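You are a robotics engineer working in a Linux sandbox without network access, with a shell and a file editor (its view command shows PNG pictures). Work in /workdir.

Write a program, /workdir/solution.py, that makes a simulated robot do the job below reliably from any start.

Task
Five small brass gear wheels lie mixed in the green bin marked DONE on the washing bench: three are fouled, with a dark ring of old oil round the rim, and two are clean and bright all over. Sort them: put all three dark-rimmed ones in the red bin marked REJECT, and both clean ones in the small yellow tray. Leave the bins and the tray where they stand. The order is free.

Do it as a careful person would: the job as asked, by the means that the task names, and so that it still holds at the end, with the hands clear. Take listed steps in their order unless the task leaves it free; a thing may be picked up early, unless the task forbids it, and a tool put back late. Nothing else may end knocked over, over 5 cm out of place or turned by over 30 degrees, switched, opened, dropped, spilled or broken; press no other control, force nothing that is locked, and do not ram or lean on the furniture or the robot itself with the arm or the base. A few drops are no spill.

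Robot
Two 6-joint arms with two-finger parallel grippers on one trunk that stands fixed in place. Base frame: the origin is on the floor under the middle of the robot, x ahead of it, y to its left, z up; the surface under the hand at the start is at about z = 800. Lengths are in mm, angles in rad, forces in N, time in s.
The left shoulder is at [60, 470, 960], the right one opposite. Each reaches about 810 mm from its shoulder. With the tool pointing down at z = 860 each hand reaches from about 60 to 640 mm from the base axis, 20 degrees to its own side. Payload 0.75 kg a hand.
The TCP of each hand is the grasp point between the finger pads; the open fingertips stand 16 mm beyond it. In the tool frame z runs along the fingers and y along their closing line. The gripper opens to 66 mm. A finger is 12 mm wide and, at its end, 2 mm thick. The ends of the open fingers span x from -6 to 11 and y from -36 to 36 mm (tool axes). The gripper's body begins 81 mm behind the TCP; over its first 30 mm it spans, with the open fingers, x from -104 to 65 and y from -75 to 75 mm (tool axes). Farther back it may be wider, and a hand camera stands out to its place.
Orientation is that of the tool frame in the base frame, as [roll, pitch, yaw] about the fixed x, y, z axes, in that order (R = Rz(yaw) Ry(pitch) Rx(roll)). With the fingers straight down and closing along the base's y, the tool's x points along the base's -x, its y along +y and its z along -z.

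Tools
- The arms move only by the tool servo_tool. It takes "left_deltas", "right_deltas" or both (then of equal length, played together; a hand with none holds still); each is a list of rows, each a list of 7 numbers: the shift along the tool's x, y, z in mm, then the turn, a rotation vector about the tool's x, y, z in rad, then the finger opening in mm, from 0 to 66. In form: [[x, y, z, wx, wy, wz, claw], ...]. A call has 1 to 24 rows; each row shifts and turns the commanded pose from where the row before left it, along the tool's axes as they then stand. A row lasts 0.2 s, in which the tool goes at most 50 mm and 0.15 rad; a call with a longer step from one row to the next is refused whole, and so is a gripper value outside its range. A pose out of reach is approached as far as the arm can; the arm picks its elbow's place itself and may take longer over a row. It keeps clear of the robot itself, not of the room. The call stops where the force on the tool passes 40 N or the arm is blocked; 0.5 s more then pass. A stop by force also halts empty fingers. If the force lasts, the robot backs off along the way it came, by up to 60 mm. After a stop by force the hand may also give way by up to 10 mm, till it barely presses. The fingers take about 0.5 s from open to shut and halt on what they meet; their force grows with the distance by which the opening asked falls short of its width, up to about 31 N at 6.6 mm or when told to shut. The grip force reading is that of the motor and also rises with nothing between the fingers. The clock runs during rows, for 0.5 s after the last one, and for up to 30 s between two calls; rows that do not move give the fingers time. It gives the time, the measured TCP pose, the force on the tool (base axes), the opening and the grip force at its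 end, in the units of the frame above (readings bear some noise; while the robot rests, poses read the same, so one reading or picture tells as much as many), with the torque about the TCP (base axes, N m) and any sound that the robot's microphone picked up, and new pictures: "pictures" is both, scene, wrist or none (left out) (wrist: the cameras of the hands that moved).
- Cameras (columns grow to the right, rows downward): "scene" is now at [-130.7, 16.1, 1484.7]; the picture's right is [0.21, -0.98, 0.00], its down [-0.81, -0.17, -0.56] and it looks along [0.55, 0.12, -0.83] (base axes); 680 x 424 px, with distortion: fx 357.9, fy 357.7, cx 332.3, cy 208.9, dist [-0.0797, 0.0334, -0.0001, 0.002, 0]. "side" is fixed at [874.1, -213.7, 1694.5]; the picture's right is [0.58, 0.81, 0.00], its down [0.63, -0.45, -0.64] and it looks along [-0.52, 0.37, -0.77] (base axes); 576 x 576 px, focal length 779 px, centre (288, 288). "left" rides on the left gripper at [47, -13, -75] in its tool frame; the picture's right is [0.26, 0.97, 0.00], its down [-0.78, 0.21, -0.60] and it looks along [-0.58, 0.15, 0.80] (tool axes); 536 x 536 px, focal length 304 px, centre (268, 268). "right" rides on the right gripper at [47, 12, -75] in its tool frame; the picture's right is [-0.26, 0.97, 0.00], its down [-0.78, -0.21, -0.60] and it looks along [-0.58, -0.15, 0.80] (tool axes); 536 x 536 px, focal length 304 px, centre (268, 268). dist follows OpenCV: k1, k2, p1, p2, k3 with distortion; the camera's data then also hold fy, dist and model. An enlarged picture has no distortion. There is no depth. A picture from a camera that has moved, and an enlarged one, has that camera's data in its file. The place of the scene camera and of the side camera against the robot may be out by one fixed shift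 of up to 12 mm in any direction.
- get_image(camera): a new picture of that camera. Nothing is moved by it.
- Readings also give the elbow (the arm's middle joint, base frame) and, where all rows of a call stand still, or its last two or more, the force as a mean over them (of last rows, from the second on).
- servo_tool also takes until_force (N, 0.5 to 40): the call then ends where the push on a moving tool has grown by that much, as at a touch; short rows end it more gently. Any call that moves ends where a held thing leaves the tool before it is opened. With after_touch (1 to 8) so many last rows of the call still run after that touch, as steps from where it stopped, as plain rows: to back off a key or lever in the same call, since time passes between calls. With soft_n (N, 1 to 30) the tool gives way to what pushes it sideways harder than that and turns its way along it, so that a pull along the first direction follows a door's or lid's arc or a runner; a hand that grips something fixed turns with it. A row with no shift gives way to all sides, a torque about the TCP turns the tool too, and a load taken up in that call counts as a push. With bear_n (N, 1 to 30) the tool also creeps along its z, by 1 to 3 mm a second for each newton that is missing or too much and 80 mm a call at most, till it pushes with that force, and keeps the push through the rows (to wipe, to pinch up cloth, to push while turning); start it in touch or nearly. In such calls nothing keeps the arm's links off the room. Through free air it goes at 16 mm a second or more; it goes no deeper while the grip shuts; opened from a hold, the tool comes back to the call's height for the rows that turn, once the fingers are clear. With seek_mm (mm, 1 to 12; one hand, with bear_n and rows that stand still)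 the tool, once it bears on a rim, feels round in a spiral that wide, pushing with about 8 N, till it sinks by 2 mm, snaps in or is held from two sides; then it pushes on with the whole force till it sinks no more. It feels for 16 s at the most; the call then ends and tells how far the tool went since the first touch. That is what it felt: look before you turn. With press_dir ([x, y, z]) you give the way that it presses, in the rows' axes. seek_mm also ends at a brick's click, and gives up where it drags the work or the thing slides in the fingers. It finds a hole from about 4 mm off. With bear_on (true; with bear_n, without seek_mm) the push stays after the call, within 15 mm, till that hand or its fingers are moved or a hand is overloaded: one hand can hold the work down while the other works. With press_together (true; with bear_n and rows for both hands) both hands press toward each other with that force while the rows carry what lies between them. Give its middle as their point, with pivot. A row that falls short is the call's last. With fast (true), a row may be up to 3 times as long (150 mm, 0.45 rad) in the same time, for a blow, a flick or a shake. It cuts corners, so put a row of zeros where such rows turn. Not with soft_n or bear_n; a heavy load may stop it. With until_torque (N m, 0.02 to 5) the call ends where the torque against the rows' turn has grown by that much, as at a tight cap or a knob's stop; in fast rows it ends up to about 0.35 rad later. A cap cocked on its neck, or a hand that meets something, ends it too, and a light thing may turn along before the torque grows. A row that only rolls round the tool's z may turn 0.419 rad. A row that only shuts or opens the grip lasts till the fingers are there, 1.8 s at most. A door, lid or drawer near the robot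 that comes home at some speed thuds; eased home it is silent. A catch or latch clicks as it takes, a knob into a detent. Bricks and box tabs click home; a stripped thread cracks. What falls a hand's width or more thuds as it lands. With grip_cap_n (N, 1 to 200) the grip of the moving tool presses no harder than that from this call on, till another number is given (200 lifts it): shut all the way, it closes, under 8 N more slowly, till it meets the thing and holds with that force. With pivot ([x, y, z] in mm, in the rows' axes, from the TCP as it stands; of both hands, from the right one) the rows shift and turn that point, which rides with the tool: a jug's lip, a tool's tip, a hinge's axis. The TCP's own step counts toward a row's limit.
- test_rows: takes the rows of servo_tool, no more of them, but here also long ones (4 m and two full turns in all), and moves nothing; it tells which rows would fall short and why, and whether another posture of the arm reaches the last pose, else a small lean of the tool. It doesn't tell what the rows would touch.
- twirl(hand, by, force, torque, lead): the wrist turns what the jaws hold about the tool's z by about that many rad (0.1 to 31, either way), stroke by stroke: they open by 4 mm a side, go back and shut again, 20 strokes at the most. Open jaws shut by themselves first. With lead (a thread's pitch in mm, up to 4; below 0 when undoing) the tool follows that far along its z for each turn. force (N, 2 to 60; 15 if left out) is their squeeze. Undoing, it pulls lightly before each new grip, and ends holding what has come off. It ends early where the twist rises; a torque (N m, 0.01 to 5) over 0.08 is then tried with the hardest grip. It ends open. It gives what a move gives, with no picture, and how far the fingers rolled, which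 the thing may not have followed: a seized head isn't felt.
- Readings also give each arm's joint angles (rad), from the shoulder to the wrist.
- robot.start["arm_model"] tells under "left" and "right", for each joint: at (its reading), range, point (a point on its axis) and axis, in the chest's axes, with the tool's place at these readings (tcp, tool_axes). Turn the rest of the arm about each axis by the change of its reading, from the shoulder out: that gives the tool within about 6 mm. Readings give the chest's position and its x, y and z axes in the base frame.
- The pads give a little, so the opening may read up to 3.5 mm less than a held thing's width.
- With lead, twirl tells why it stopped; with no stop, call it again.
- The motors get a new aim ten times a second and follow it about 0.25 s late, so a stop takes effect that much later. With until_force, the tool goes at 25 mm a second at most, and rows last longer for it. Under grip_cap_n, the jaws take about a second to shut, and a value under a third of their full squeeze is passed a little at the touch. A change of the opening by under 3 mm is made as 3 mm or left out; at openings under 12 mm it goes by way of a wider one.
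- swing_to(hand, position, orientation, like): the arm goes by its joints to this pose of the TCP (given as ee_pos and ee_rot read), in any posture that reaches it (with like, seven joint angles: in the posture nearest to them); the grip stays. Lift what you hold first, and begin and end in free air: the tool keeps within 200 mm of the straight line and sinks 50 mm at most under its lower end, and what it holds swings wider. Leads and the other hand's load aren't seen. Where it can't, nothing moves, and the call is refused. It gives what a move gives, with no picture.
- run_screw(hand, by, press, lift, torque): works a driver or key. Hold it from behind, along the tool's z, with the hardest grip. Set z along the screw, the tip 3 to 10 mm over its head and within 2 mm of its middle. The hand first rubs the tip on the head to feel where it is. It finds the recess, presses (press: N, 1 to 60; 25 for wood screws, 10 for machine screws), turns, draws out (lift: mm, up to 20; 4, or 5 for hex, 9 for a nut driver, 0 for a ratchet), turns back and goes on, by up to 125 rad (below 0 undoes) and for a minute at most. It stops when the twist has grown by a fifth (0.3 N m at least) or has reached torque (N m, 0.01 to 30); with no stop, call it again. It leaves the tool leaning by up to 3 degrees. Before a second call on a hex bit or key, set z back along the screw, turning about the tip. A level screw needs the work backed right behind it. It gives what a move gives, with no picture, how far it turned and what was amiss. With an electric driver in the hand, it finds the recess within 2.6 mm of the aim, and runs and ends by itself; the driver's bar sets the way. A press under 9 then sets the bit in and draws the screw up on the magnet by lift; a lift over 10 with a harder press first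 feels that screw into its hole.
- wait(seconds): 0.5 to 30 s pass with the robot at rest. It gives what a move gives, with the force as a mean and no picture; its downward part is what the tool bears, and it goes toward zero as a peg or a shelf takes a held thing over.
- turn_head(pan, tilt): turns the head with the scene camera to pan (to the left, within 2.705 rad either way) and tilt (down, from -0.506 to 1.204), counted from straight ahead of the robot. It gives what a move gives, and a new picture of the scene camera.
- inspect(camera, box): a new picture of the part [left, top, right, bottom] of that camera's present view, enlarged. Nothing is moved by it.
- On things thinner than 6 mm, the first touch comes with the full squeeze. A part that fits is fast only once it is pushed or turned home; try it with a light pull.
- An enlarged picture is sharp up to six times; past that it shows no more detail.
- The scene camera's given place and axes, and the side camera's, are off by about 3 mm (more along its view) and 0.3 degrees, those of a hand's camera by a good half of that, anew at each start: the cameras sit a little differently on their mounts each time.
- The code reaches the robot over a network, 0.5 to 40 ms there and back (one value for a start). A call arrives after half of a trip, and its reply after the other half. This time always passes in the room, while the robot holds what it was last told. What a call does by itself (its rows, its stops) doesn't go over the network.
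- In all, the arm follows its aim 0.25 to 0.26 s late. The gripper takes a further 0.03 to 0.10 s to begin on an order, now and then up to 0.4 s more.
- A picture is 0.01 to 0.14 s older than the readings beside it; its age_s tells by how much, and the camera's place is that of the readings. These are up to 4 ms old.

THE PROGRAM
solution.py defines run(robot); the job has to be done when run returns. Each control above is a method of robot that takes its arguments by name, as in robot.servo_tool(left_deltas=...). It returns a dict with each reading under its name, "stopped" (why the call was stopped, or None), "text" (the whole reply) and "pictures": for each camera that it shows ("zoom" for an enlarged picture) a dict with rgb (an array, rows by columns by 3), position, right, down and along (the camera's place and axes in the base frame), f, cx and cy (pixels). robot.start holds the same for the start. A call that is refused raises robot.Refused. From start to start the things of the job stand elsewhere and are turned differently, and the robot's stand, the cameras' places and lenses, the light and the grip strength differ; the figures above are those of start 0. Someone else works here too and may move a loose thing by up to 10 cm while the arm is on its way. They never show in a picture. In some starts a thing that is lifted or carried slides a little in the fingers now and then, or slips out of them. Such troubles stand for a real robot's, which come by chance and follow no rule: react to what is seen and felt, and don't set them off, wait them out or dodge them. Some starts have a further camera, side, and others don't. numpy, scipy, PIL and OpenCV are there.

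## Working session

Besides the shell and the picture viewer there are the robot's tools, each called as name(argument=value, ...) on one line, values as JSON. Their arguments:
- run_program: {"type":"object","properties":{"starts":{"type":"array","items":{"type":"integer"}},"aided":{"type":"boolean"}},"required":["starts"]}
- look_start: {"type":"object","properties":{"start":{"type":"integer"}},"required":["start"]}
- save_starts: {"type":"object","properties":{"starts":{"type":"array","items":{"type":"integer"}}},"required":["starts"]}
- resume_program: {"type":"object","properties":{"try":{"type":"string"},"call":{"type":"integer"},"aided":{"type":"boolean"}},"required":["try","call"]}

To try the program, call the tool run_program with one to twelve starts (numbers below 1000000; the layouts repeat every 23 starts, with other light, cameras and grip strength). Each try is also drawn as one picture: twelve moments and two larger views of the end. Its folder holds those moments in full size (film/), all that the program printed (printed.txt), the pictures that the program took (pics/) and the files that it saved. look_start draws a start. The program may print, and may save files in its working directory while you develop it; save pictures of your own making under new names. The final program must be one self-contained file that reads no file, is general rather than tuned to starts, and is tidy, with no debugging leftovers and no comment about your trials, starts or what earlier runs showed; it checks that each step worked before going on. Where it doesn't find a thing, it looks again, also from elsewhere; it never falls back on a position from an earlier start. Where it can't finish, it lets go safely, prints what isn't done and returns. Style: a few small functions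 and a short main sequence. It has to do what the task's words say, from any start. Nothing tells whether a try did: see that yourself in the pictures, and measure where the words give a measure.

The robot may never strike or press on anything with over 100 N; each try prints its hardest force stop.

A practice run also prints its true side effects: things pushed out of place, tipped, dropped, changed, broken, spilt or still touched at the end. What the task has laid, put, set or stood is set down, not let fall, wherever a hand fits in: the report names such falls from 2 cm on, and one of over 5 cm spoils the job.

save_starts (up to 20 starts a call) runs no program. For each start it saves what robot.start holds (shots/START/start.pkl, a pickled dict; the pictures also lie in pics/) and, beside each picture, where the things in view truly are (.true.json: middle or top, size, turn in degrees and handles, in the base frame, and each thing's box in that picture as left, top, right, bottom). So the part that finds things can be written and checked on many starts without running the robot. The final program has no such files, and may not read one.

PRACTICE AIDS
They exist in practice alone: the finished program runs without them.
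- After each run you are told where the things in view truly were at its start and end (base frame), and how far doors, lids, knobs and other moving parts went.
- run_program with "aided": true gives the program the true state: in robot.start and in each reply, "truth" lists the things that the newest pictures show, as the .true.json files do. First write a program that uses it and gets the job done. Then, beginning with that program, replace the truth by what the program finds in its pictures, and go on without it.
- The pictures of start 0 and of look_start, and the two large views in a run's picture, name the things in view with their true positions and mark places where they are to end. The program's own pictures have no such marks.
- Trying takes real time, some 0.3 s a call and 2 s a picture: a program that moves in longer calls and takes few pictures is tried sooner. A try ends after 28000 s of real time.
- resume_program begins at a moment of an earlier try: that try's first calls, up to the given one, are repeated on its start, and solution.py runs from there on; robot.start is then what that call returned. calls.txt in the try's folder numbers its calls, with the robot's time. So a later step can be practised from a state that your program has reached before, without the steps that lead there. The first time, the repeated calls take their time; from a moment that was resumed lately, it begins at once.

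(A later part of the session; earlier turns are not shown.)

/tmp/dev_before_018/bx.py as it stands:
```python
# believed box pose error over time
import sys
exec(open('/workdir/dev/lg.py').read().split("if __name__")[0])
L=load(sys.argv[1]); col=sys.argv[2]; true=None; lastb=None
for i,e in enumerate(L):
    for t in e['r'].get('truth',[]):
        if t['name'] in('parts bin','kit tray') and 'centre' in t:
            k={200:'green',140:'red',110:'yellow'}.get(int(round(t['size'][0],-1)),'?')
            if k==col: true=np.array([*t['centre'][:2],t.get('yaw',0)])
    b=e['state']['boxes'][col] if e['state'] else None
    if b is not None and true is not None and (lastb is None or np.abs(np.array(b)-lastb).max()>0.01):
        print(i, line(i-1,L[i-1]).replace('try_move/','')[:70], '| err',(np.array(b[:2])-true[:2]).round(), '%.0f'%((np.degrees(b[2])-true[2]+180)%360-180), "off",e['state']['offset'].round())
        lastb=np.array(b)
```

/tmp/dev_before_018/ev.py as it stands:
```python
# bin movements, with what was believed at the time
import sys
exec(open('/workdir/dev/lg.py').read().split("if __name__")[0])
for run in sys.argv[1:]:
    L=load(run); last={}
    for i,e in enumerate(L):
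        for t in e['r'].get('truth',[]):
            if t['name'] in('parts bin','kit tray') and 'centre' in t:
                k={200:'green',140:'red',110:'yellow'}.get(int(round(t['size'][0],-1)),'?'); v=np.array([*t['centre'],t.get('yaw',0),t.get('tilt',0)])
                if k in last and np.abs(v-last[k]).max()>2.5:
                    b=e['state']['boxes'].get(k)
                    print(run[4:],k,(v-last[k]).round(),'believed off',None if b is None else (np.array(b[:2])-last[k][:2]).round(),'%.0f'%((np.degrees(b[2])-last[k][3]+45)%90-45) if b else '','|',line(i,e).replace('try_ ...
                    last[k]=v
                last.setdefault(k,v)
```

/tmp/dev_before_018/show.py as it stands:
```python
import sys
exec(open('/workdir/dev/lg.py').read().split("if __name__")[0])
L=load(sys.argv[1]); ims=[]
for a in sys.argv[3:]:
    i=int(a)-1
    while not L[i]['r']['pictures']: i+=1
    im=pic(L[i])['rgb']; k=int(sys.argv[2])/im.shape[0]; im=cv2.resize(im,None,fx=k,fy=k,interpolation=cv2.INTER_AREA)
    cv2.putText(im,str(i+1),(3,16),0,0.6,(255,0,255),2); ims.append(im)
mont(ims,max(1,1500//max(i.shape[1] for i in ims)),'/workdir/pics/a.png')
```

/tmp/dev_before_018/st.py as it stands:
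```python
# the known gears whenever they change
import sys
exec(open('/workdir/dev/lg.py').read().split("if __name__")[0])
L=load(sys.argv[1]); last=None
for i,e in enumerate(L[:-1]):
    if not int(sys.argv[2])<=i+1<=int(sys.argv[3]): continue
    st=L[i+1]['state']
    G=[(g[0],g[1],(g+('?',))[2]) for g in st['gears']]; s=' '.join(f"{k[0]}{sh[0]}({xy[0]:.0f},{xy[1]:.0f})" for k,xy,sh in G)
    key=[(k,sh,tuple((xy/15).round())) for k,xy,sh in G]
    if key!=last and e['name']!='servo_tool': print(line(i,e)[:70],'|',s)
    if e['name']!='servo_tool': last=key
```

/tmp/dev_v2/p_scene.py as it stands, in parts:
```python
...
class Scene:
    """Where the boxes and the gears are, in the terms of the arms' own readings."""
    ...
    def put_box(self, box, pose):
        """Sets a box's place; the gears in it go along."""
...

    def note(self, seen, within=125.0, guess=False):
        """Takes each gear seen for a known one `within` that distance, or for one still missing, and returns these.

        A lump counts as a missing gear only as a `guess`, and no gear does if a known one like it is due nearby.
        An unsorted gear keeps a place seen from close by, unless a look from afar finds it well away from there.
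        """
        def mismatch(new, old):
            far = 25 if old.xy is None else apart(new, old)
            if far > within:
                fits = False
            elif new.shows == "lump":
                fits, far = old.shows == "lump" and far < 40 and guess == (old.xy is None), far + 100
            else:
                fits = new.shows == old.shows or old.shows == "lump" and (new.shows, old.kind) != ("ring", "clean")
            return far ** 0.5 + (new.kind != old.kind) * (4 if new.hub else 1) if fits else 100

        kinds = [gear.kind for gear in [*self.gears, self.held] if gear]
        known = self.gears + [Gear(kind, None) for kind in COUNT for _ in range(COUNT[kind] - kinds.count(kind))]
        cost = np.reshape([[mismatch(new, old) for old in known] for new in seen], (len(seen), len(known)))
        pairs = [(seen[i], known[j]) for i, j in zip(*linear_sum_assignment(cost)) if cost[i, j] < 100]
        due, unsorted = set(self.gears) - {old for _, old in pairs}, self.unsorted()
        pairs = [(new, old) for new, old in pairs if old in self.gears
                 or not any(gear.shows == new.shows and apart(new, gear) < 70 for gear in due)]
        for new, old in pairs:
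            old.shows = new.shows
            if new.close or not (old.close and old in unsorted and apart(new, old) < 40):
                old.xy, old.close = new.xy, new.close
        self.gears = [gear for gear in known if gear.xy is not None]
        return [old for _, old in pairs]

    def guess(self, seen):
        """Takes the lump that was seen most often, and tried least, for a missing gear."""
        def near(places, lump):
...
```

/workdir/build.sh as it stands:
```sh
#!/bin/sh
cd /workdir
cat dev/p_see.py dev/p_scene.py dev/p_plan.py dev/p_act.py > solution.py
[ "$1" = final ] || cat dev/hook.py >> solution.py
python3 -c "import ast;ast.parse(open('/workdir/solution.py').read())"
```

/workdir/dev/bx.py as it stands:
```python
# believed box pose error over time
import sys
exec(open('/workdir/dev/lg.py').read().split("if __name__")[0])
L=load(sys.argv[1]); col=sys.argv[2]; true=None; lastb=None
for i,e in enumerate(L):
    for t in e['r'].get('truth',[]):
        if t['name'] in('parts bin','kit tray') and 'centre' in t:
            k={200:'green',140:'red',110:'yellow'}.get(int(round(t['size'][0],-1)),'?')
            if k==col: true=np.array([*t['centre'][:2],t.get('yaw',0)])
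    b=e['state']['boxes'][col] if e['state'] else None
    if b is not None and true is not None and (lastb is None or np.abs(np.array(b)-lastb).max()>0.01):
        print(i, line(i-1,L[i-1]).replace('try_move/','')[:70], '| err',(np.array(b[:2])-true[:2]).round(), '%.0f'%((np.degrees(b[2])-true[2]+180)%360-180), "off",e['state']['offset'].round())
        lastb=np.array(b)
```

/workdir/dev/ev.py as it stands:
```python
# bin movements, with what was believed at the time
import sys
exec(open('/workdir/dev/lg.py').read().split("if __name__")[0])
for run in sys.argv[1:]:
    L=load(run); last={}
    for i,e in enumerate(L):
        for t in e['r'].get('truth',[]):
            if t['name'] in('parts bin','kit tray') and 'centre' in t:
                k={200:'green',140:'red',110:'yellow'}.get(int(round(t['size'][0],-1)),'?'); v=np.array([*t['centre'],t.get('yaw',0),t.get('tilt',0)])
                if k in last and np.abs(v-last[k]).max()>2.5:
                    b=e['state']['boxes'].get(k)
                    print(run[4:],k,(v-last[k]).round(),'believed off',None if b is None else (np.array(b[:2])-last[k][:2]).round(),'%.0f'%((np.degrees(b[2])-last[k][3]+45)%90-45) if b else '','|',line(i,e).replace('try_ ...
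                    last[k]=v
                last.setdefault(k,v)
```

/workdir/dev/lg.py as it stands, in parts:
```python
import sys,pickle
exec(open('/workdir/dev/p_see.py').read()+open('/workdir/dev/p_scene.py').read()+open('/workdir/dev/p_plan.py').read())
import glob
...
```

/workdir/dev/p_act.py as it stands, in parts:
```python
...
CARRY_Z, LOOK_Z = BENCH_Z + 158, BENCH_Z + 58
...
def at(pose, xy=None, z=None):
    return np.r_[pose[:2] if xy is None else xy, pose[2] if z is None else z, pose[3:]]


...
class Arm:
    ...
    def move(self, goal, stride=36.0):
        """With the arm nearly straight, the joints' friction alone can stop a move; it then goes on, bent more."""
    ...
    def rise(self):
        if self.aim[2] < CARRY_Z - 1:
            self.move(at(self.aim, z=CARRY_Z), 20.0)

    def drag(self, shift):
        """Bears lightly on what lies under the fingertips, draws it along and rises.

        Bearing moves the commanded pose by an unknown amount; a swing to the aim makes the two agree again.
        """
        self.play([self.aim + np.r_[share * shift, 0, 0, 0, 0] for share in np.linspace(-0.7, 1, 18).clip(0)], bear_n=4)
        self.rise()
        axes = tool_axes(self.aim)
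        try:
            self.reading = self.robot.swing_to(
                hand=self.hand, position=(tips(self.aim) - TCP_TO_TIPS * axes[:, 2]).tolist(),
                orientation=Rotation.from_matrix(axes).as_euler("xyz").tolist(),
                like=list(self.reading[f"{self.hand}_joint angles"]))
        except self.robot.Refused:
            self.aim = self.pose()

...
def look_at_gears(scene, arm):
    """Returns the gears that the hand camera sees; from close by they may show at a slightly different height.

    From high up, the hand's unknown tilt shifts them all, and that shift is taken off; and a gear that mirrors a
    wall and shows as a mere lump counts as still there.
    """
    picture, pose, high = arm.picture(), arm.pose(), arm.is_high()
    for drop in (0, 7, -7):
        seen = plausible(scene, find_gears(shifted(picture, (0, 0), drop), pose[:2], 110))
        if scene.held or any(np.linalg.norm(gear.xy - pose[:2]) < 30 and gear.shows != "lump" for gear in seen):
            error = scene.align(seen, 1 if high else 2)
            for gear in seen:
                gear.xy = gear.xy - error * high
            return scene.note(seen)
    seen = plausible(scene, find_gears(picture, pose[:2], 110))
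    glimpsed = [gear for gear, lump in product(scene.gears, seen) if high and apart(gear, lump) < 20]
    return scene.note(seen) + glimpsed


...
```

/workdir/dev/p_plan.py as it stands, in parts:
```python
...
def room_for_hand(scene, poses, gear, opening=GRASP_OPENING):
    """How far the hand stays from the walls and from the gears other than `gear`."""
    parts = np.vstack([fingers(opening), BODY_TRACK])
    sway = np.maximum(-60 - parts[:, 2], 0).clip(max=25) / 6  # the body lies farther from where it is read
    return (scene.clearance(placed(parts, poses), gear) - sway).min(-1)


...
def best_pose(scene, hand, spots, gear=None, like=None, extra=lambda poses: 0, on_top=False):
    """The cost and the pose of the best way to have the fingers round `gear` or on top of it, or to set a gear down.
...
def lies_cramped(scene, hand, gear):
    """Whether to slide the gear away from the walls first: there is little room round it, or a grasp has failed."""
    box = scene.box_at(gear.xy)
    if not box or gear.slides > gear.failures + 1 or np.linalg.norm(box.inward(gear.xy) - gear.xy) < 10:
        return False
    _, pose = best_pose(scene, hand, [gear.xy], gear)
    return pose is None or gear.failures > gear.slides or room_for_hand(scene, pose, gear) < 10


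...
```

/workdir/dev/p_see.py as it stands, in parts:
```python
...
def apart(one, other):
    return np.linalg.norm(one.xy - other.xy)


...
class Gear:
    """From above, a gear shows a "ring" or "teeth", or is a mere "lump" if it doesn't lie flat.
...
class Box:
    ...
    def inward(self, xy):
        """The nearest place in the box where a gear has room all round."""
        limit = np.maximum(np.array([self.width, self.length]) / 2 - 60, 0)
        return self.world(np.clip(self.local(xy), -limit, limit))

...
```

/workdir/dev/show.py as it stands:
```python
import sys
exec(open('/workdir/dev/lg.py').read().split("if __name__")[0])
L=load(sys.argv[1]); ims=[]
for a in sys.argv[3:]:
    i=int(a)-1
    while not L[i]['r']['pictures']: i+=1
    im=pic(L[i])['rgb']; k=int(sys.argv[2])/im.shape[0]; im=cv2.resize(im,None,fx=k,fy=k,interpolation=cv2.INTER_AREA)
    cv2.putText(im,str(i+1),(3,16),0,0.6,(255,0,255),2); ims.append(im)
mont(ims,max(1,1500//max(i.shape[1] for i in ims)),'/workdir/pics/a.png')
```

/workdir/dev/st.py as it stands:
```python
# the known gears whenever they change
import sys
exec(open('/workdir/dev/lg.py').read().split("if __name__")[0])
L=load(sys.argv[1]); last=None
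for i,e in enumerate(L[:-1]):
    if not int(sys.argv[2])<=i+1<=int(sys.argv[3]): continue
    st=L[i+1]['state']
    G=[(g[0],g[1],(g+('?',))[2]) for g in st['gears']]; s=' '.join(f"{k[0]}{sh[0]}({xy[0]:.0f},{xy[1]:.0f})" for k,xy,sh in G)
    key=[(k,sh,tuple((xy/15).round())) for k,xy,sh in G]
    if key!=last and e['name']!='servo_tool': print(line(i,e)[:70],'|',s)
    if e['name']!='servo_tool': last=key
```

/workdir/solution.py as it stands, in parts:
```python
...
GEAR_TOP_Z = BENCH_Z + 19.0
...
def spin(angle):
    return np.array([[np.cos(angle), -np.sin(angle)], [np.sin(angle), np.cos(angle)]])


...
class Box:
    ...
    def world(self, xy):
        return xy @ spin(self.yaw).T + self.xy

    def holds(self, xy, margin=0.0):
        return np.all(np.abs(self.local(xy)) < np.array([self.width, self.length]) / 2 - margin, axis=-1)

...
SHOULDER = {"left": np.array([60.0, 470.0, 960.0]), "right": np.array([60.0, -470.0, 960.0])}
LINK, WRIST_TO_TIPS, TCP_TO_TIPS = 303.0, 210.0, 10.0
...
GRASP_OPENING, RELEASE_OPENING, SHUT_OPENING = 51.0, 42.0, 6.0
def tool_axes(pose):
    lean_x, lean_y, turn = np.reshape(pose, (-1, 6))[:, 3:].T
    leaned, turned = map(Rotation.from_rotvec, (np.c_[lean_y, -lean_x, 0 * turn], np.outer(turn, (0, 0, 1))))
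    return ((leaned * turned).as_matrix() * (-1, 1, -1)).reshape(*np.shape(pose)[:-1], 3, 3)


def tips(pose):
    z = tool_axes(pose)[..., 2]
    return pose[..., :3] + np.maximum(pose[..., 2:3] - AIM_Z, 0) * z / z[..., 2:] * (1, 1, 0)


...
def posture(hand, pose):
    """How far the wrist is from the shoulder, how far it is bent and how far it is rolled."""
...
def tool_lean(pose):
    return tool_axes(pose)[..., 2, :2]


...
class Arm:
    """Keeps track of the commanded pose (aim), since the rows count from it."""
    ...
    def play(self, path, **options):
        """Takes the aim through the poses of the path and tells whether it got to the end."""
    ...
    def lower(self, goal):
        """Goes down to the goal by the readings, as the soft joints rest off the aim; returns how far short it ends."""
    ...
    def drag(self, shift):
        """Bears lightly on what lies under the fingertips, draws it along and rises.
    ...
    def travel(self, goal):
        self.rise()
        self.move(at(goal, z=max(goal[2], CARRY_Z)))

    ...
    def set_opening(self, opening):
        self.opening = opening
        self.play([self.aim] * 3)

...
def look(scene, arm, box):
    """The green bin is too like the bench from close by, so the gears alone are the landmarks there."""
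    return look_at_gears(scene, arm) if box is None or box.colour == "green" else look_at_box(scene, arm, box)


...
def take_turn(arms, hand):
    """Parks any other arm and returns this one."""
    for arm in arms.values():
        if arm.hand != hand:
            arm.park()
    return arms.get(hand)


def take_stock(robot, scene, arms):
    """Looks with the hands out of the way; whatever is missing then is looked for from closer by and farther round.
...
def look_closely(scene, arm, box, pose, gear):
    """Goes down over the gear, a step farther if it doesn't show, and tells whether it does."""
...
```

```bash
cd /workdir; python3 dev/st.py 025_start210 1 121 | cut -c1-170; python3 dev/bx.py 025_start210 yellow;  python3 dev/show.py 025_start210 370 16 19 28 35 39 84 86 93
```

```text
4 turn_head take_stock/survey/scene_picture | 
7 inspect take_stock/survey/zoom_on | fr(462,451) fr(509,464) ct(445,-150)
9 get_image take_stock/peek/picture | fr(462,451) fr(509,464) ct(450,-139)
12 get_image take_stock/peek/picture | fr(454,442) fr(501,454) ct(450,-139) fr(524,400)
14 get_image take_stock/peek/picture | fr(454,442) fr(501,454) ct(450,-139) fr(524,400) ct(386,69)
17 get_image approach/hover/look/look_at_gears/picture | fr(454,442) fr(501,454) ct(450,-139) fr(524,400) ct(409,80)
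27 swing_to slide_free/slide_free/drag | fr(454,442) fr(501,454) ct(450,-139) fr(524,400) ct(430,92)
29 get_image slide_free/slide_free/look/look_at_gears/picture | fr(454,442) fr(501,454) ct(450,-139) fr(524,400) ct(428,80)
32 get_image approach/hover/look/look_at_gears/picture | fr(454,442) fr(501,454) ct(450,-139) fr(524,400) ct(417,64)
35 get_image pick_up/look_closely/look/look_at_gears/picture | fr(454,442) fr(501,454) ct(450,-139) fr(524,400) ct(425,68)
43 get_image pick_up/look_closely/look/look_at_gears/picture | fr(454,442) fr(501,454) ct(450,-139) fr(524,400) ct(429,78)
50 get_image pick_up/look_closely/look/look_at_gears/picture | fr(454,442) fr(501,454) ct(450,-139) fr(524,400) ct(427,77)
58 turn_head put_down/hover/scene_picture | fr(454,442) fr(501,454) ct(450,-139) fr(524,400)
59 get_image put_down/hover/look/look_at_gears/picture | fr(454,442) fr(501,454) ct(408,-118) fr(524,400)
70 get_image put_down/look/look_at_gears/picture | fr(454,442) fr(501,454) ct(408,-118) fr(524,400) ct(403,-13)
75 get_image pick_up/look_closely/look/look_at_gears/picture | fr(454,442) fr(501,454) ct(408,-118) fr(524,400) ct(401,-30)
84 turn_head put_down/hover/scene_picture | fr(454,442) fr(501,454) ct(408,-120) fr(524,400)
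94 get_image put_down/hover/look/look_at_box/picture | fr(454,442) fr(501,454) ct(449,-142) fr(524,400)
96 turn_head put_down/hover/scene_picture | fr(454,442) fr(501,454) ct(447,-149) fr(524,400)
97 get_image put_down/hover/look/look_at_box/picture | fr(454,442) fr(501,454) ct(447,-140) fr(524,400)
108 get_image put_down/look/look_at_box/picture | fr(454,442) fr(501,454) ct(447,-141) fr(524,400) ct(456,-104)
110 turn_head take_stock/survey/scene_picture | fr(454,443) fr(502,454) ct(447,-148) fr(525,399) ct(456,-110)
113 inspect take_stock/survey/zoom_on | fr(462,451) fr(509,464) ct(446,-149) fr(525,399) ct(455,-112)
115 get_image take_stock/peek/picture | fr(462,451) fr(509,464) ct(451,-139) fr(525,399) ct(460,-101)
118 get_image take_stock/peek/picture | fr(454,442) fr(501,454) ct(451,-139) fr(524,400) ct(460,-101)
4 4 turn_head take_stock/survey/scene_picture | err [ 3. -2.] -91 off [0. 0.]
84 84 turn_head put_down/hover/scene_picture | err [ 3. -3.] -91 off [0. 0.]
85 85 get_image put_down/hover/look/look_at_box/picture | err [3. 3.] -90 off [0. 0.]
87 87 get_image put_down/look/look_at_box/picture | err [1. 3.] -91 off [0. 0.]
93 93 turn_head put_down/hover/scene_picture | err [ 3. -2.] -91 off [0. 0.]
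94 94 get_image put_down/hover/look/look_at_box/picture | err [6. 4.] -91 off [0. 0.]
96 96 turn_head put_down/hover/scene_picture | err [ 3. -4.] -91 off [0. 0.]
97 97 get_image put_down/hover/look/look_at_box/picture | err [2. 1.] -91 off [0. 0.]
100 100 get_image put_down/look/look_at_box/picture | err [1. 2.] -91 off [0. 0.]
108 108 get_image put_down/look/look_at_box/picture | err [3. 4.] -91 off [0. 0.]
110 110 turn_head take_stock/survey/scene_picture | err [ 3. -3.] -91 off [0. 0.]
```

View /workdir/pics/a.png

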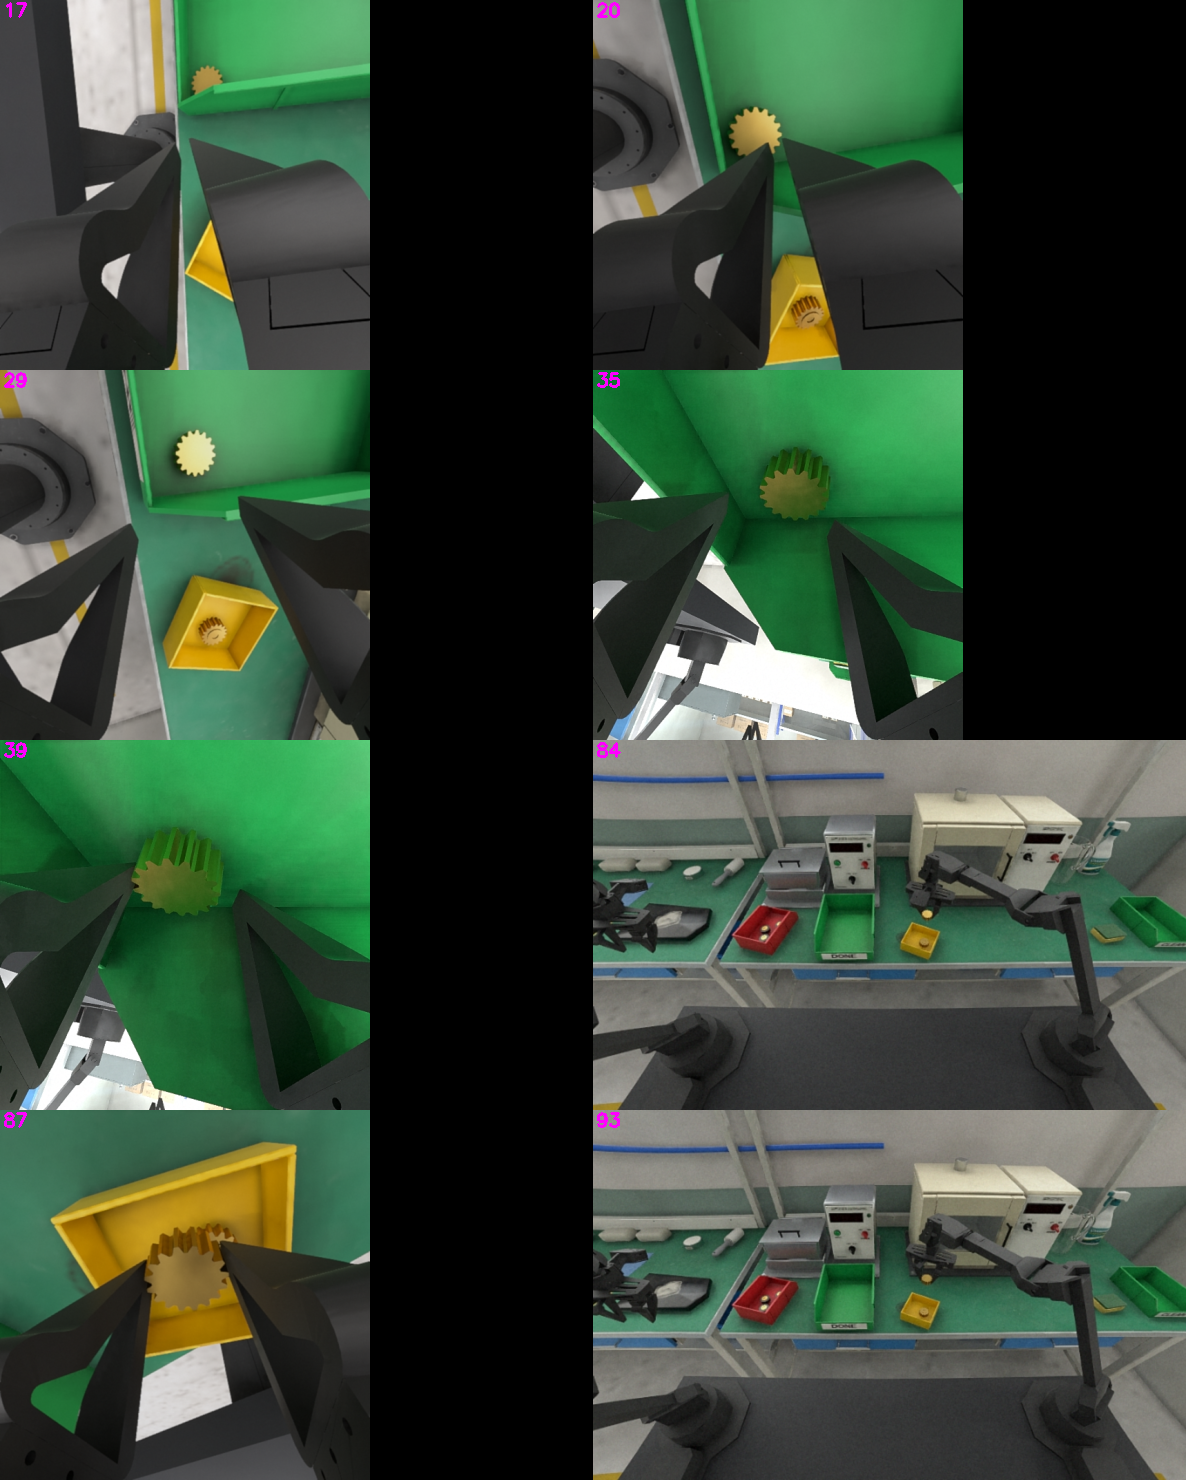

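```bash
cd /workdir; cat > dev/sub.py <<'EOF'
def sub(path, old, new, n=1):
    s=open(path).read(); assert s.count(old)>=1, (path, old); assert n!=1 or s.count(old)==1, (path, old, s.count(old)); open(path,'w').write(s.replace(old,new))
see,scene,plan,act=('/workdir/dev/p_%s.py'%n for n in('see','scene','plan','act'))
EOF
python3 - <<'EOF'
exec(open('/workdir/dev/sub.py').read())
sub(scene,'''    def note(self, seen, within=125.0, guess=False):''','''    def note(self, seen, within=125.0, guess=False, in_passing=False):''')
sub(scene,'''        An unsorted gear keeps a place seen from close by, unless a look from afar finds it well away from there.
''','''        An unsorted gear keeps a place seen from close by, unless a look from afar finds it well away from there.
        A sorted gear keeps its place if it is seen only `in_passing`.
''')
sub(scene,'''        for new, old in pairs:
            old.shows = new.shows
            if new.close or not (old.close and old in unsorted and apart(new, old) < 40):
                old.xy, old.close = new.xy, new.close
''','''        for new, old in pairs:
            if old in unsorted:
                keep = old.close and not new.close and apart(new, old) < 40
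            else:
                keep = old in self.gears and in_passing and apart(new, old) < 60
            old.shows = new.shows
            if not keep:
                old.xy, old.close = new.xy, new.close
''')
sub(act,"            return scene.note(seen)\n","            return scene.note(seen, in_passing=True)\n")
sub(act,"    return scene.note(seen) + glimpsed","    return scene.note(seen, in_passing=True) + glimpsed")
sub(act,'''bear_n=4)
        self.rise()
''','''bear_n=4)
        self.move(at(self.aim, self.aim[:2] + 12 * shift / np.linalg.norm(shift), LOOK_Z + 10), 15.0)
        self.rise()
''')
sub(plan,'''    _, pose = best_pose(scene, hand, [gear.xy], gear)
    return pose is None or gear.failures > gear.slides or room_for_hand(scene, pose, gear) < 10
''','''    here, there = (best_pose(scene, hand, [xy], gear)[0] for xy in (gear.xy, box.inward(gear.xy)))
    return gear.failures > gear.slides or here > there + 4
''')
sub(plan,"there is little room round it, or a grasp has failed.","that makes the grasp easier, or one has failed.")
EOF
cat > dev/t_map.py <<'EOF'
exec(open('/workdir/dev/p_see.py').read()+open('/workdir/dev/p_scene.py').read()+open('/workdir/dev/p_plan.py').read())
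import sys
np.set_printoptions(precision=0,suppress=True,linewidth=200)
sc=Scene(); g=sc.boxes['green']; sc.put_box(g,np.array([505.,float(sys.argv[1]),-np.pi/2]))
hand=sys.argv[2]
xs=[-108,-98,-88,-78,0,78,88,98,108]; ys=[-78,-68,-58,-48,0,48,58,68,78]
print('   y',ys)
for x in xs:
    row=[]
    for y in ys:
        gear=Gear('clean',g.xy+(x,y)); sc.gears=[gear]
        c=best_pose(sc,hand,[gear.xy],gear)[0]; t=best_pose(sc,hand,[gear.xy],gear,on_top=True)[0]
        row.append('%4.0f/%-3.0f%s'%(min(c,999),min(t,999),'*' if lies_cramped(sc,hand,gear) else ' '))
    print('%4d'%x,''.join(row),flush=True)
EOF
nproc; time python3 dev/t_map.py 141 left
```

```text
2
   y [-78, -68, -58, -48, 0, 48, 58, 68, 78]
-108  123/6  * 117/4  *  96/4  *  16/4  *   5/4  *  16/5  *  96/5  * 100/5  * 126/6  *
 -98  113/4  *  45/2  *  19/1  *  12/1  *   2/1     15/1  *  22/1  *  34/2  * 113/4  *
 -88   17/4  *  14/1  *  10/0  *   6/0  *   1/0     10/0  *  15/0  *  15/1  *  18/4  *
 -78    8/4  *   5/1  *   4/0      3/0      0/0      6/0      6/0      6/1      9/4  *
   0    5/4  *   1/1      1/0      0/0      0/0      0/0      1/0      1/1      5/4  *
  78  114/6  *  26/3  *  14/3  *   8/2  *   5/2     10/3  *  16/3  *  27/4  * 118/7  *
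  88  154/8  *  40/4  *  27/3  *  22/3  *   6/3     16/4  *  19/4  *  35/5  * 149/9  *
  98  207/12 * 143/9  *  58/7  *  44/5  *   8/4  *  21/6  *  26/8  *  76/10 * 159/12 *
 108  437/19 * 145/13 * 142/12 * 117/12 *  15/10 *  68/14 * 123/14 * 141/15 * 168/18 *
real	1m2.897s
user	1m19.628s
sys	0m2.543s
```

```bash
cd /workdir; cat > dev/corner.py <<'EOF'

# ---- practice experiment: push gears into the corners first, then do the job
_job = _run
def _run(robot):
    scene = Scene()
    arms = {hand: Arm(robot, hand, scene) for hand in SHOULDER}
    take_stock(robot, scene, arms)
    green = scene.boxes['green']
    rng = np.random.default_rng(int(abs(green.xy.sum() * 1000)))
    def truth(arm):
        T = arm.robot.turn_head(pan=0, tilt=0.8)['truth'] + arm.robot.get_image(camera=arm.hand)['truth']
        b = next(t for t in T if t['name'] == 'parts bin' and t['size'][0] > 190 and np.linalg.norm(np.array(t['centre'][:2]) - green.xy) < 150)
        return [np.array(t['centre'][:2]) for t in T if 'pinion' in t['name']], np.array(b['centre'][:2]), b['yaw']
    done = []
    places = [(-1, -1), (1, -1), (-1, 1), (1, 1), (rng.choice([-1, 1]), rng.uniform(-.4, .4))]
    for k in rng.permutation(5)[:3]:
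        local = np.array(places[k]) * (np.array([78.5, 108.5]) - rng.uniform(0, 5, 2))
        target = green.world(local)
        gear = min((g for g in scene.gears if g not in done and green.holds(g.xy)), key=lambda g: np.linalg.norm(g.xy - target))
        done.append(gear)
        cost, pose, hand = min(((*best_pose(scene, h, [target], gear, on_top=True), h) for h in SHOULDER), key=lambda o: o[0])
        if cost > 60 or posture(hand, at(pose, gear.xy))[0] > 588: continue
        arm = take_turn(arms, hand); arm.opening = SHUT_OPENING
        try:
            arm.travel(at(pose, gear.xy)); look(scene, arm, green)
            if not look_closely(scene, arm, green, pose, gear): arm.rise(); continue
            arm.lower(at(pose, gear.xy, GEAR_TOP_Z + 17))
            G, c, yaw = truth(arm); true = min(G, key=lambda p: np.linalg.norm(p - gear.xy))
            goal = c + spin(np.radians(yaw) + np.round((green.yaw - np.radians(yaw)) / np.pi) * np.pi) @ local
            arm.play([arm.aim] * 7, bear_n=4)
            for _ in range(4):
                shift = goal - true
                if np.linalg.norm(shift) < 3: break
                start = arm.pose()[:2]
                arm.play([arm.aim + np.r_[s * shift * 0.9, 0, 0, 0, 0] for s in np.linspace(0.1, 1, 12)], bear_n=4)
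                G, c, yaw = truth(arm); true = min(G, key=lambda p: np.linalg.norm(p - true - arm.pose()[:2] + start))
            arm.drag(0.1 * (goal - c) / np.linalg.norm(goal - c) * 0 + 1e-3) if False else None
            lean = tool_lean(arm.aim)
            arm.move(arm.aim + np.r_[lean * 25, 30, 0, 0, 0], 15.0); arm.rise()
            axes = tool_axes(arm.aim)
            arm.reading = robot.swing_to(hand=hand, position=(tips(arm.aim) - TCP_TO_TIPS * axes[:, 2]).tolist(), orientation=Rotation.from_matrix(axes).as_euler("xyz").tolist(), like=list(arm.reading[f"{hand}_joint angles"]))
            gear.xy = target; arm.set_opening(66)
            G, c, yaw = truth(arm); true = min(G, key=lambda p: np.linalg.norm(p - goal))
            print('   SET', gear.kind, 'gaps', (np.array([78.5, 108.5]) - np.abs((true - c) @ spin(np.radians(yaw)))).round(), local.round())
        except (Trouble, robot.Refused, StopIteration) as e:
            print('   setup', repr(e)); arm.rise()
    take_turn(arms, None)
    print('   SETUP DONE', len(_LOG), truth(arms['left'])[1:])
    robot.start = {**robot.start, **{k: v for k, v in robot.wait(seconds=0.5).items() if k != 'pictures'}}
    init = Arm.__init__
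    def parked(s, *a): init(s, *a); s.aim = arms[s.hand].aim.copy()
    Arm.__init__ = parked
    _job(robot)
EOF
./build.sh; cat dev/corner.py >> solution.py
```

```text
(no output)
```

run_program(starts=[3,8,15], aided=true)

```text
start 3: the program crashed; ended at 107 s after 78 calls; force stops 3, the hardest at 40 N; side effects: none; picture: runs/026_start3/film.png
truly, at the start (base frame, mm): oily pinion middle [505.0, 141.0, 812.0], turned 90.0 degrees; inspection reject bin top [506.0, 451.0, 804.0], turned 75.0 degrees; oily pinion middle [455.0, 171.0, 812.0], turned 90.0 degrees; oily pinion middle [555.0, 111.0, 812.0], turned 90.0 degrees; brass pinion middle [455.0, 111.0, 812.0], turned 90.0 degrees; first kit tray top [446.0, -131.0, 803.0], turned 155.0 degrees; brass pinion middle [555.0, 171.0, 812.0], turned 90.0 degrees; kit tray middle [446.0, -131.0, 820.0], turned 154.0 degrees; parts bin middle [505.0, 141.0, 845.0], turned -90.0 degrees; parts bin middle [506.0, 451.0, 835.0], turned 75.0 degrees
truly, at the end (base frame, mm): oily pinion middle [500.0, 118.0, 812.0], turned 90.0 degrees; inspection reject bin top [506.0, 451.0, 804.0], turned 75.0 degrees; oily pinion middle [393.0, 194.0, 812.0], turned 89.0 degrees; oily pinion middle [550.0, 89.0, 812.0], turned 90.0 degrees; brass pinion middle [450.0, 88.0, 812.0], turned 90.0 degrees; first kit tray top [446.0, -131.0, 803.0], turned 155.0 degrees; brass pinion middle [549.0, 148.0, 812.0], turned 90.0 degrees; parts bin middle [506.0, 451.0, 835.0], turned 75.0 degrees
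truly, parts that move: wash button slides from 0 (shut) to 4 (open) mm: -0 at the start, -0 to -0 on the way, -0 at the end; wash time dial turns from 0 (shut) to 60 (open) degrees: 0 at the start, 0 to 0 on the way, 0 at the end; washing bench first drawer slides from 0 (shut) to 331 (open) mm: 0 at the start, 0 to 0 on the way, 0 at the end; ultrasonic cleaner power switch turns from 0 (shut) to 90 (open) degrees: 0 at the start, 0 to 0 on the way, 0 at the end; cleaner lid turns from 0 (shut) to 100 (open) degrees: -0 at the start, -0 to -0 on the way, -0 at the end; drying cabinet door turns from 0 (shut) to 110 (open) degrees: 0 at the start, 0 to 0 on the way, 0 at the end
   STOP call 22 stopped in row 4 (left hand): the force on the tool passed its limit at 40 N (the readings are from after the stop); the commanded pose is now the mea
   STOP call 25 stopped in row 3 (left hand): the force on the tool passed its limit at 40 N (the readings are from after the stop); the commanded pose is now the mea
   STOP call 28 stopped in row 3 (left hand): the force on the tool passed its limit at 40 N (the readings are from after the stop); the commanded pose is now the mea
   SET fouled gaps [50. 58.] [ 76. 106.]
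   SET fouled gaps [2. 2.] [ -78. -104.]
Traceback (most recent call last):
  File "solution.py", line 1130, in run
    try: _run(_Spy(robot))
         ~~~~^^^^^^^^^^^^^
  File "solution.py", line 1187, in _run
    print('   SETUP DONE', len(_LOG), truth(arms['left'])[1:])
                                      ~~~~~^^^^^^^^^^^^^^
  File "solution.py", line 1151, in truth
    b = next(t for t in T if t['name'] == 'parts bin' and t['size'][0] > 190 and np.linalg.norm(np.array(t['centre'][:2]) - green.xy) < 150)
StopIteration

start 8: the program crashed; ended at 84 s after 60 calls; force stops 0; side effects: none; picture: runs/026_start8/film.png
truly, at the start (base frame, mm): oily pinion middle [455.0, 116.0, 812.0], turned 90.0 degrees; inspection reject bin top [480.0, 379.0, 804.0], turned 6.0 degrees; oily pinion middle [405.0, 146.0, 812.0], turned 90.0 degrees; oily pinion middle [505.0, 86.0, 812.0], turned 90.0 degrees; brass pinion middle [405.0, 86.0, 812.0], turned 90.0 degrees; first kit tray top [368.0, -100.0, 803.0], turned 102.0 degrees; brass pinion middle [505.0, 146.0, 812.0], turned 90.0 degrees; kit tray middle [368.0, -100.0, 820.0], turned 100.0 degrees; parts bin middle [455.0, 116.0, 845.0], turned -90.0 degrees; parts bin middle [480.0, 379.0, 835.0], turned 6.0 degrees; wash button middle [692.0, 195.0, 962.0], slid to -0.0 (shut 0.0, open 4.0); drying cabinet door middle [628.0, -311.0, 1000.0], turned to 0.0 degrees (shut 0.0, open 110.0); ultrasonic cleaner power switch middle [686.0, 80.0, 957.0], turned to 0.0 degrees (shut 0.0, open 90.0)
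truly, at the end (base frame, mm): oily pinion middle [455.0, 116.0, 812.0], turned 90.0 degrees; inspection reject bin top [480.0, 379.0, 804.0], turned 6.0 degrees; oily pinion middle [349.0, 195.0, 812.0], turned 90.0 degrees; oily pinion middle [551.0, 61.0, 812.0], turned 91.0 degrees; brass pinion middle [405.0, 86.0, 812.0], turned 90.0 degrees; first kit tray top [368.0, -100.0, 803.0], turned 102.0 degrees; brass pinion middle [505.0, 146.0, 812.0], turned 90.0 degrees; parts bin middle [480.0, 379.0, 835.0], turned 6.0 degrees; drying heat dial middle [637.0, -555.0, 1025.0], turned to 0.0 degrees (shut 0.0, open 120.0); drying cabinet power switch middle [636.0, -665.0, 1025.0], turned to 0.0 degrees (shut 0.0, open 90.0); sponge middle [430.0, -880.0, 816.0]
truly, parts that move: wash button slides from 0 (shut) to 4 (open) mm: -0 at the start, -0 to -0 on the way, -0 at the end; drying cabinet door turns from 0 (shut) to 110 (open) degrees: 0 at the start, 0 to 0 on the way, 0 at the end; ultrasonic cleaner power switch turns from 0 (shut) to 90 (open) degrees: 0 at the start, 0 to 0 on the way, 0 at the end; drying heat dial turns from 0 (shut) to 120 (open) degrees: 0 at the start, 0 to 0 on the way, 0 at the end; drying cabinet power switch turns from 0 (shut) to 90 (open) degrees: 0 at the start, 0 to 0 on the way, 0 at the end; wash time dial turns from 0 (shut) to 60 (open) degrees: 0 at the start, 0 to 0 on the way, 0 at the end; washing bench first drawer slides from 0 (shut) to 331 (open) mm: 0 at the start, 0 to 0 on the way, 0 at the end; cleaner lid turns from 0 (shut) to 100 (open) degrees: -0 at the start, -0 to -0 on the way, -0 at the end
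   SET fouled gaps [-0.  2.] [ -77. -107.]
   SET fouled gaps [23. 12.] [ 76. 106.]
Traceback (most recent call last):
  File "solution.py", line 1130, in run
    try: _run(_Spy(robot))
         ~~~~^^^^^^^^^^^^^
  File "solution.py", line 1187, in _run
    print('   SETUP DONE', len(_LOG), truth(arms['left'])[1:])
                                      ~~~~~^^^^^^^^^^^^^^
  File "solution.py", line 1151, in truth
    b = next(t for t in T if t['name'] == 'parts bin' and t['size'][0] > 190 and np.linalg.norm(np.array(t['centre'][:2]) - green.xy) < 150)
StopIteration

start 15: the program crashed; ended at 110 s after 86 calls; force stops 0; side effects: none; picture: runs/026_start15/film.png
truly, at the start (base frame, mm): oily pinion middle [455.0, -151.0, 812.0], turned 90.0 degrees; inspection reject bin top [399.0, 107.0, 804.0], turned 129.0 degrees; oily pinion middle [405.0, -121.0, 812.0], turned 90.0 degrees; oily pinion middle [505.0, -181.0, 812.0], turned 90.0 degrees; brass pinion middle [405.0, -181.0, 812.0], turned 90.0 degrees; first kit tray top [449.0, -411.0, 803.0], turned 107.0 degrees; brass pinion middle [505.0, -121.0, 812.0], turned 90.0 degrees; parts bin middle [399.0, 107.0, 835.0], turned 129.0 degrees; drying cabinet door middle [628.0, -311.0, 1000.0], turned to 0.0 degrees (shut 0.0, open 110.0); kit tray middle [449.0, -411.0, 820.0], turned 105.0 degrees; parts bin middle [455.0, -151.0, 845.0], turned -90.0 degrees; drying heat dial middle [636.0, -555.0, 1025.0], turned to 0.0 degrees (shut 0.0, open 120.0); ultrasonic cleaner power switch middle [686.0, 80.0, 957.0], turned to 0.0 degrees (shut 0.0, open 90.0); drying cabinet power switch middle [636.0, -665.0, 1025.0], turned to 0.0 degrees (shut 0.0, open 90.0); washing bench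 first drawer middle [498.0, 120.0, 676.0], slid to 0.0 (shut 0.0, open 331.0)
truly, at the end (base frame, mm): oily pinion middle [455.0, -153.0, 812.0], turned 90.0 degrees; inspection reject bin top [399.0, 107.0, 804.0], turned 129.0 degrees; oily pinion middle [347.0, -75.0, 812.0], turned 90.0 degrees; oily pinion middle [556.0, -227.0, 812.0], turned 87.0 degrees; brass pinion middle [405.0, -183.0, 812.0], turned 90.0 degrees; first kit tray top [449.0, -411.0, 803.0], turned 107.0 degrees; brass pinion middle [551.0, -95.0, 812.0], turned 90.0 degrees; kit tray middle [449.0, -411.0, 820.0], turned 105.0 degrees; drying heat dial middle [636.0, -555.0, 1025.0], turned to 0.0 degrees (shut 0.0, open 120.0); drying cabinet power switch middle [636.0, -665.0, 1025.0], turned to 0.0 degrees (shut 0.0, open 90.0); sponge middle [430.0, -880.0, 816.0]
truly, parts that move: drying cabinet door turns from 0 (shut) to 110 (open) degrees: 0 at the start, 0 to 0 on the way, 0 at the end; drying heat dial turns from 0 (shut) to 120 (open) degrees: 0 at the start, 0 to 0 on the way, 0 at the end; ultrasonic cleaner power switch turns from 0 (shut) to 90 (open) degrees: 0 at the start, 0 to 0 on the way, 0 at the end; drying cabinet power switch turns from 0 (shut) to 90 (open) degrees: 0 at the start, 0 to 0 on the way, 0 at the end; washing bench first drawer slides from 0 (shut) to 331 (open) mm: 0 at the start, 0 to 0 on the way, 0 at the end; wash time dial turns from 0 (shut) to 60 (open) degrees: 0 at the start, 0 to 0 on the way, 0 at the end; wash button slides from 0 (shut) to 4 (open) mm: -0 at the start, -0 to -0 on the way, -0 at the end
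   SET fouled gaps [-0.  2.] [ -78. -105.]
   SET fouled gaps [4. 8.] [ 74. 105.]
   SET clean gaps [21. 12.] [-75. 104.]
Traceback (most recent call last):
  File "solution.py", line 1130, in run
    try: _run(_Spy(robot))
         ~~~~^^^^^^^^^^^^^
  File "solution.py", line 1187, in _run
    print('   SETUP DONE', len(_LOG), truth(arms['left'])[1:])
                                      ~~~~~^^^^^^^^^^^^^^
  File "solution.py", line 1151, in truth
    b = next(t for t in T if t['name'] == 'parts bin' and t['size'][0] > 190 and np.linalg.norm(np.array(t['centre'][:2]) - green.xy) < 150)
StopIteration
```

```bash
cd /workdir; python3 dev/lg.py 026_start3 12 32 | grep -v "picture\|inspect\|turn_head\|get_image\|stopped in" | cut -c1-150; python3 dev/ev.py 026_start3 026_start8 026_start15 | cut -c1-170; python3 - <<'EOF'
exec(open('/workdir/dev/sub.py').read())
c='/workdir/dev/corner.py'
sub(c,"    def truth(arm):\n","    last = [dict(centre=[*green.xy, 0], yaw=np.degrees(green.yaw))]\n    def truth(arm):\n")
sub(c,"b = next(t for t in T if t['name'] == 'parts bin' and t['size'][0] > 190 and np.linalg.norm(np.array(t['centre'][:2]) - green.xy) < 150)",
 "last.extend(t for t in T if t['name'] == 'parts bin' and t['size'][0] > 190 and np.linalg.norm(np.array(t['centre'][:2]) - green.xy) < 150); b = last[-1]")
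sub(c,"            arm.drag(0.1 * (goal - c) / np.linalg.norm(goal - c) * 0 + 1e-3) if False else None\n","")
EOF
```

```text
12 l _run/lower n1 aim[563. 124. 854.] [  33.  -23. -176.] s456 err[-22.  14.   2.] F[-13.   8.   2.] 16 w6.2
13 l _run/lower n3 aim[562. 126. 830.] [  33.  -23. -176.] s472 err[-6.  1.  1.] F[-14.   8.   5.] 17 w6.2
14 l _run/lower n1 aim[564. 126. 835.] [  33.  -23. -176.] s469 err[-7.  1. -5.] F[ 6. -5. -1.] 8 w6.2
15 l _run/lower n1 aim[565. 126. 841.] [  33.  -23. -176.] s466 err[-11.   4. -15.] F[12. -9. -6.] 16 w6.2
18 l _run_code/_run n7 aim[565. 126. 841.] [  33.  -23. -176.] s466 err[-6.  1. -8.] F[-14.   9.   3.] 17 w6.2
19 l _run_code/_run n12 aim[616.  84. 841.] [  33.  -23. -176.] s531 err[  9.  -5. -27.] F[-19.  14.   4.] 24 w6.2
22 l _run_code/_run n12 aim[666.  43. 841.] [  33.  -23. -176.] s596 err[-35.  21. -26.] F[13. -7.  3.] 15 w6.2 STOP
25 l _run_code/_run n12 aim[677.  26. 815.] [  32.  -23. -175.] s627 err[-46.  31.   0.] F[ 21. -17.   1.] 27 w5.5 STOP
28 l _run_code/_run n12 aim[677.  26. 815.] [  32.  -23. -175.] s628 err[-46.  26.  -1.] F[ 22. -18.  -1.] 28 w5.5 STOP
31 l _run n4 aim[642.  62. 844.] [  31.  -23. -176.] s568 err[-14.  11. -15.] F[ 23. -18.  -4.] 29 w5.5
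32 l _run/rise n7 aim[642.  62. 958.] [  31.  -23. -176.] s504 err[-83.  63.  -7.] F[ 16. -12.  -2.] 20 w5.5
start3 green [ 5. -5.  4.  0.  2.] believed off [-1. 14.] -0 | 22 l _run_code/_run n12 aim[666.  43. 841.] [  33.  -23. -176.] s596 err[-35.  21. -26.] F[13. -7.  3.] 15 
start3 green [ 0. -6. -4.  0. -2.] believed off [-6. 19.] -0 | 25 l _run_code/_run n12 aim[677.  26. 815.] [  32.  -23. -175.] s627 err[-46.  31.   0.] F[ 21. -17.   1.] 
start3 green [ 0. -7.  0.  0.  0.] believed off [-6. 25.] -0 | 28 l _run_code/_run n12 aim[677.  26. 815.] [  32.  -23. -175.] s628 err[-46.  26.  -1.] F[ 22. -18.  -1.] 
start3 green [-11.  -7.   0.   0.   0.] believed off [-6. 32.] -0 | 74 l _run/rise n8 aim[559. 186. 958.] [  36.   30. -176.] s565 err[-111.  -90.  -29.] F[ 10. -16.  -4.
```

```bash
cd /workdir; python3 - <<'EOF'
exec(open('/workdir/dev/sub.py').read())
c='/workdir/dev/corner.py'
sub(c,"if np.linalg.norm(shift) < 3: break","if np.linalg.norm(shift) < 3 or arm.reading['stopped'] or arm.pose()[2] < 818: break")
sub(c,"arm.lower(at(pose, gear.xy, GEAR_TOP_Z + 17))","arm.lower(at(pose, gear.xy - 10 * tool_lean(pose), GEAR_TOP_Z + 12))")
sub(c,"""                start = arm.pose()[:2]
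""","""                start = arm.pose()[:2]; shift *= min(1, 40 / np.linalg.norm(shift))
""")
sub(c,"for _ in range(4):","for _ in range(6):")
EOF
./build.sh; cat dev/corner.py >> solution.py
```

```text
(no output)
```

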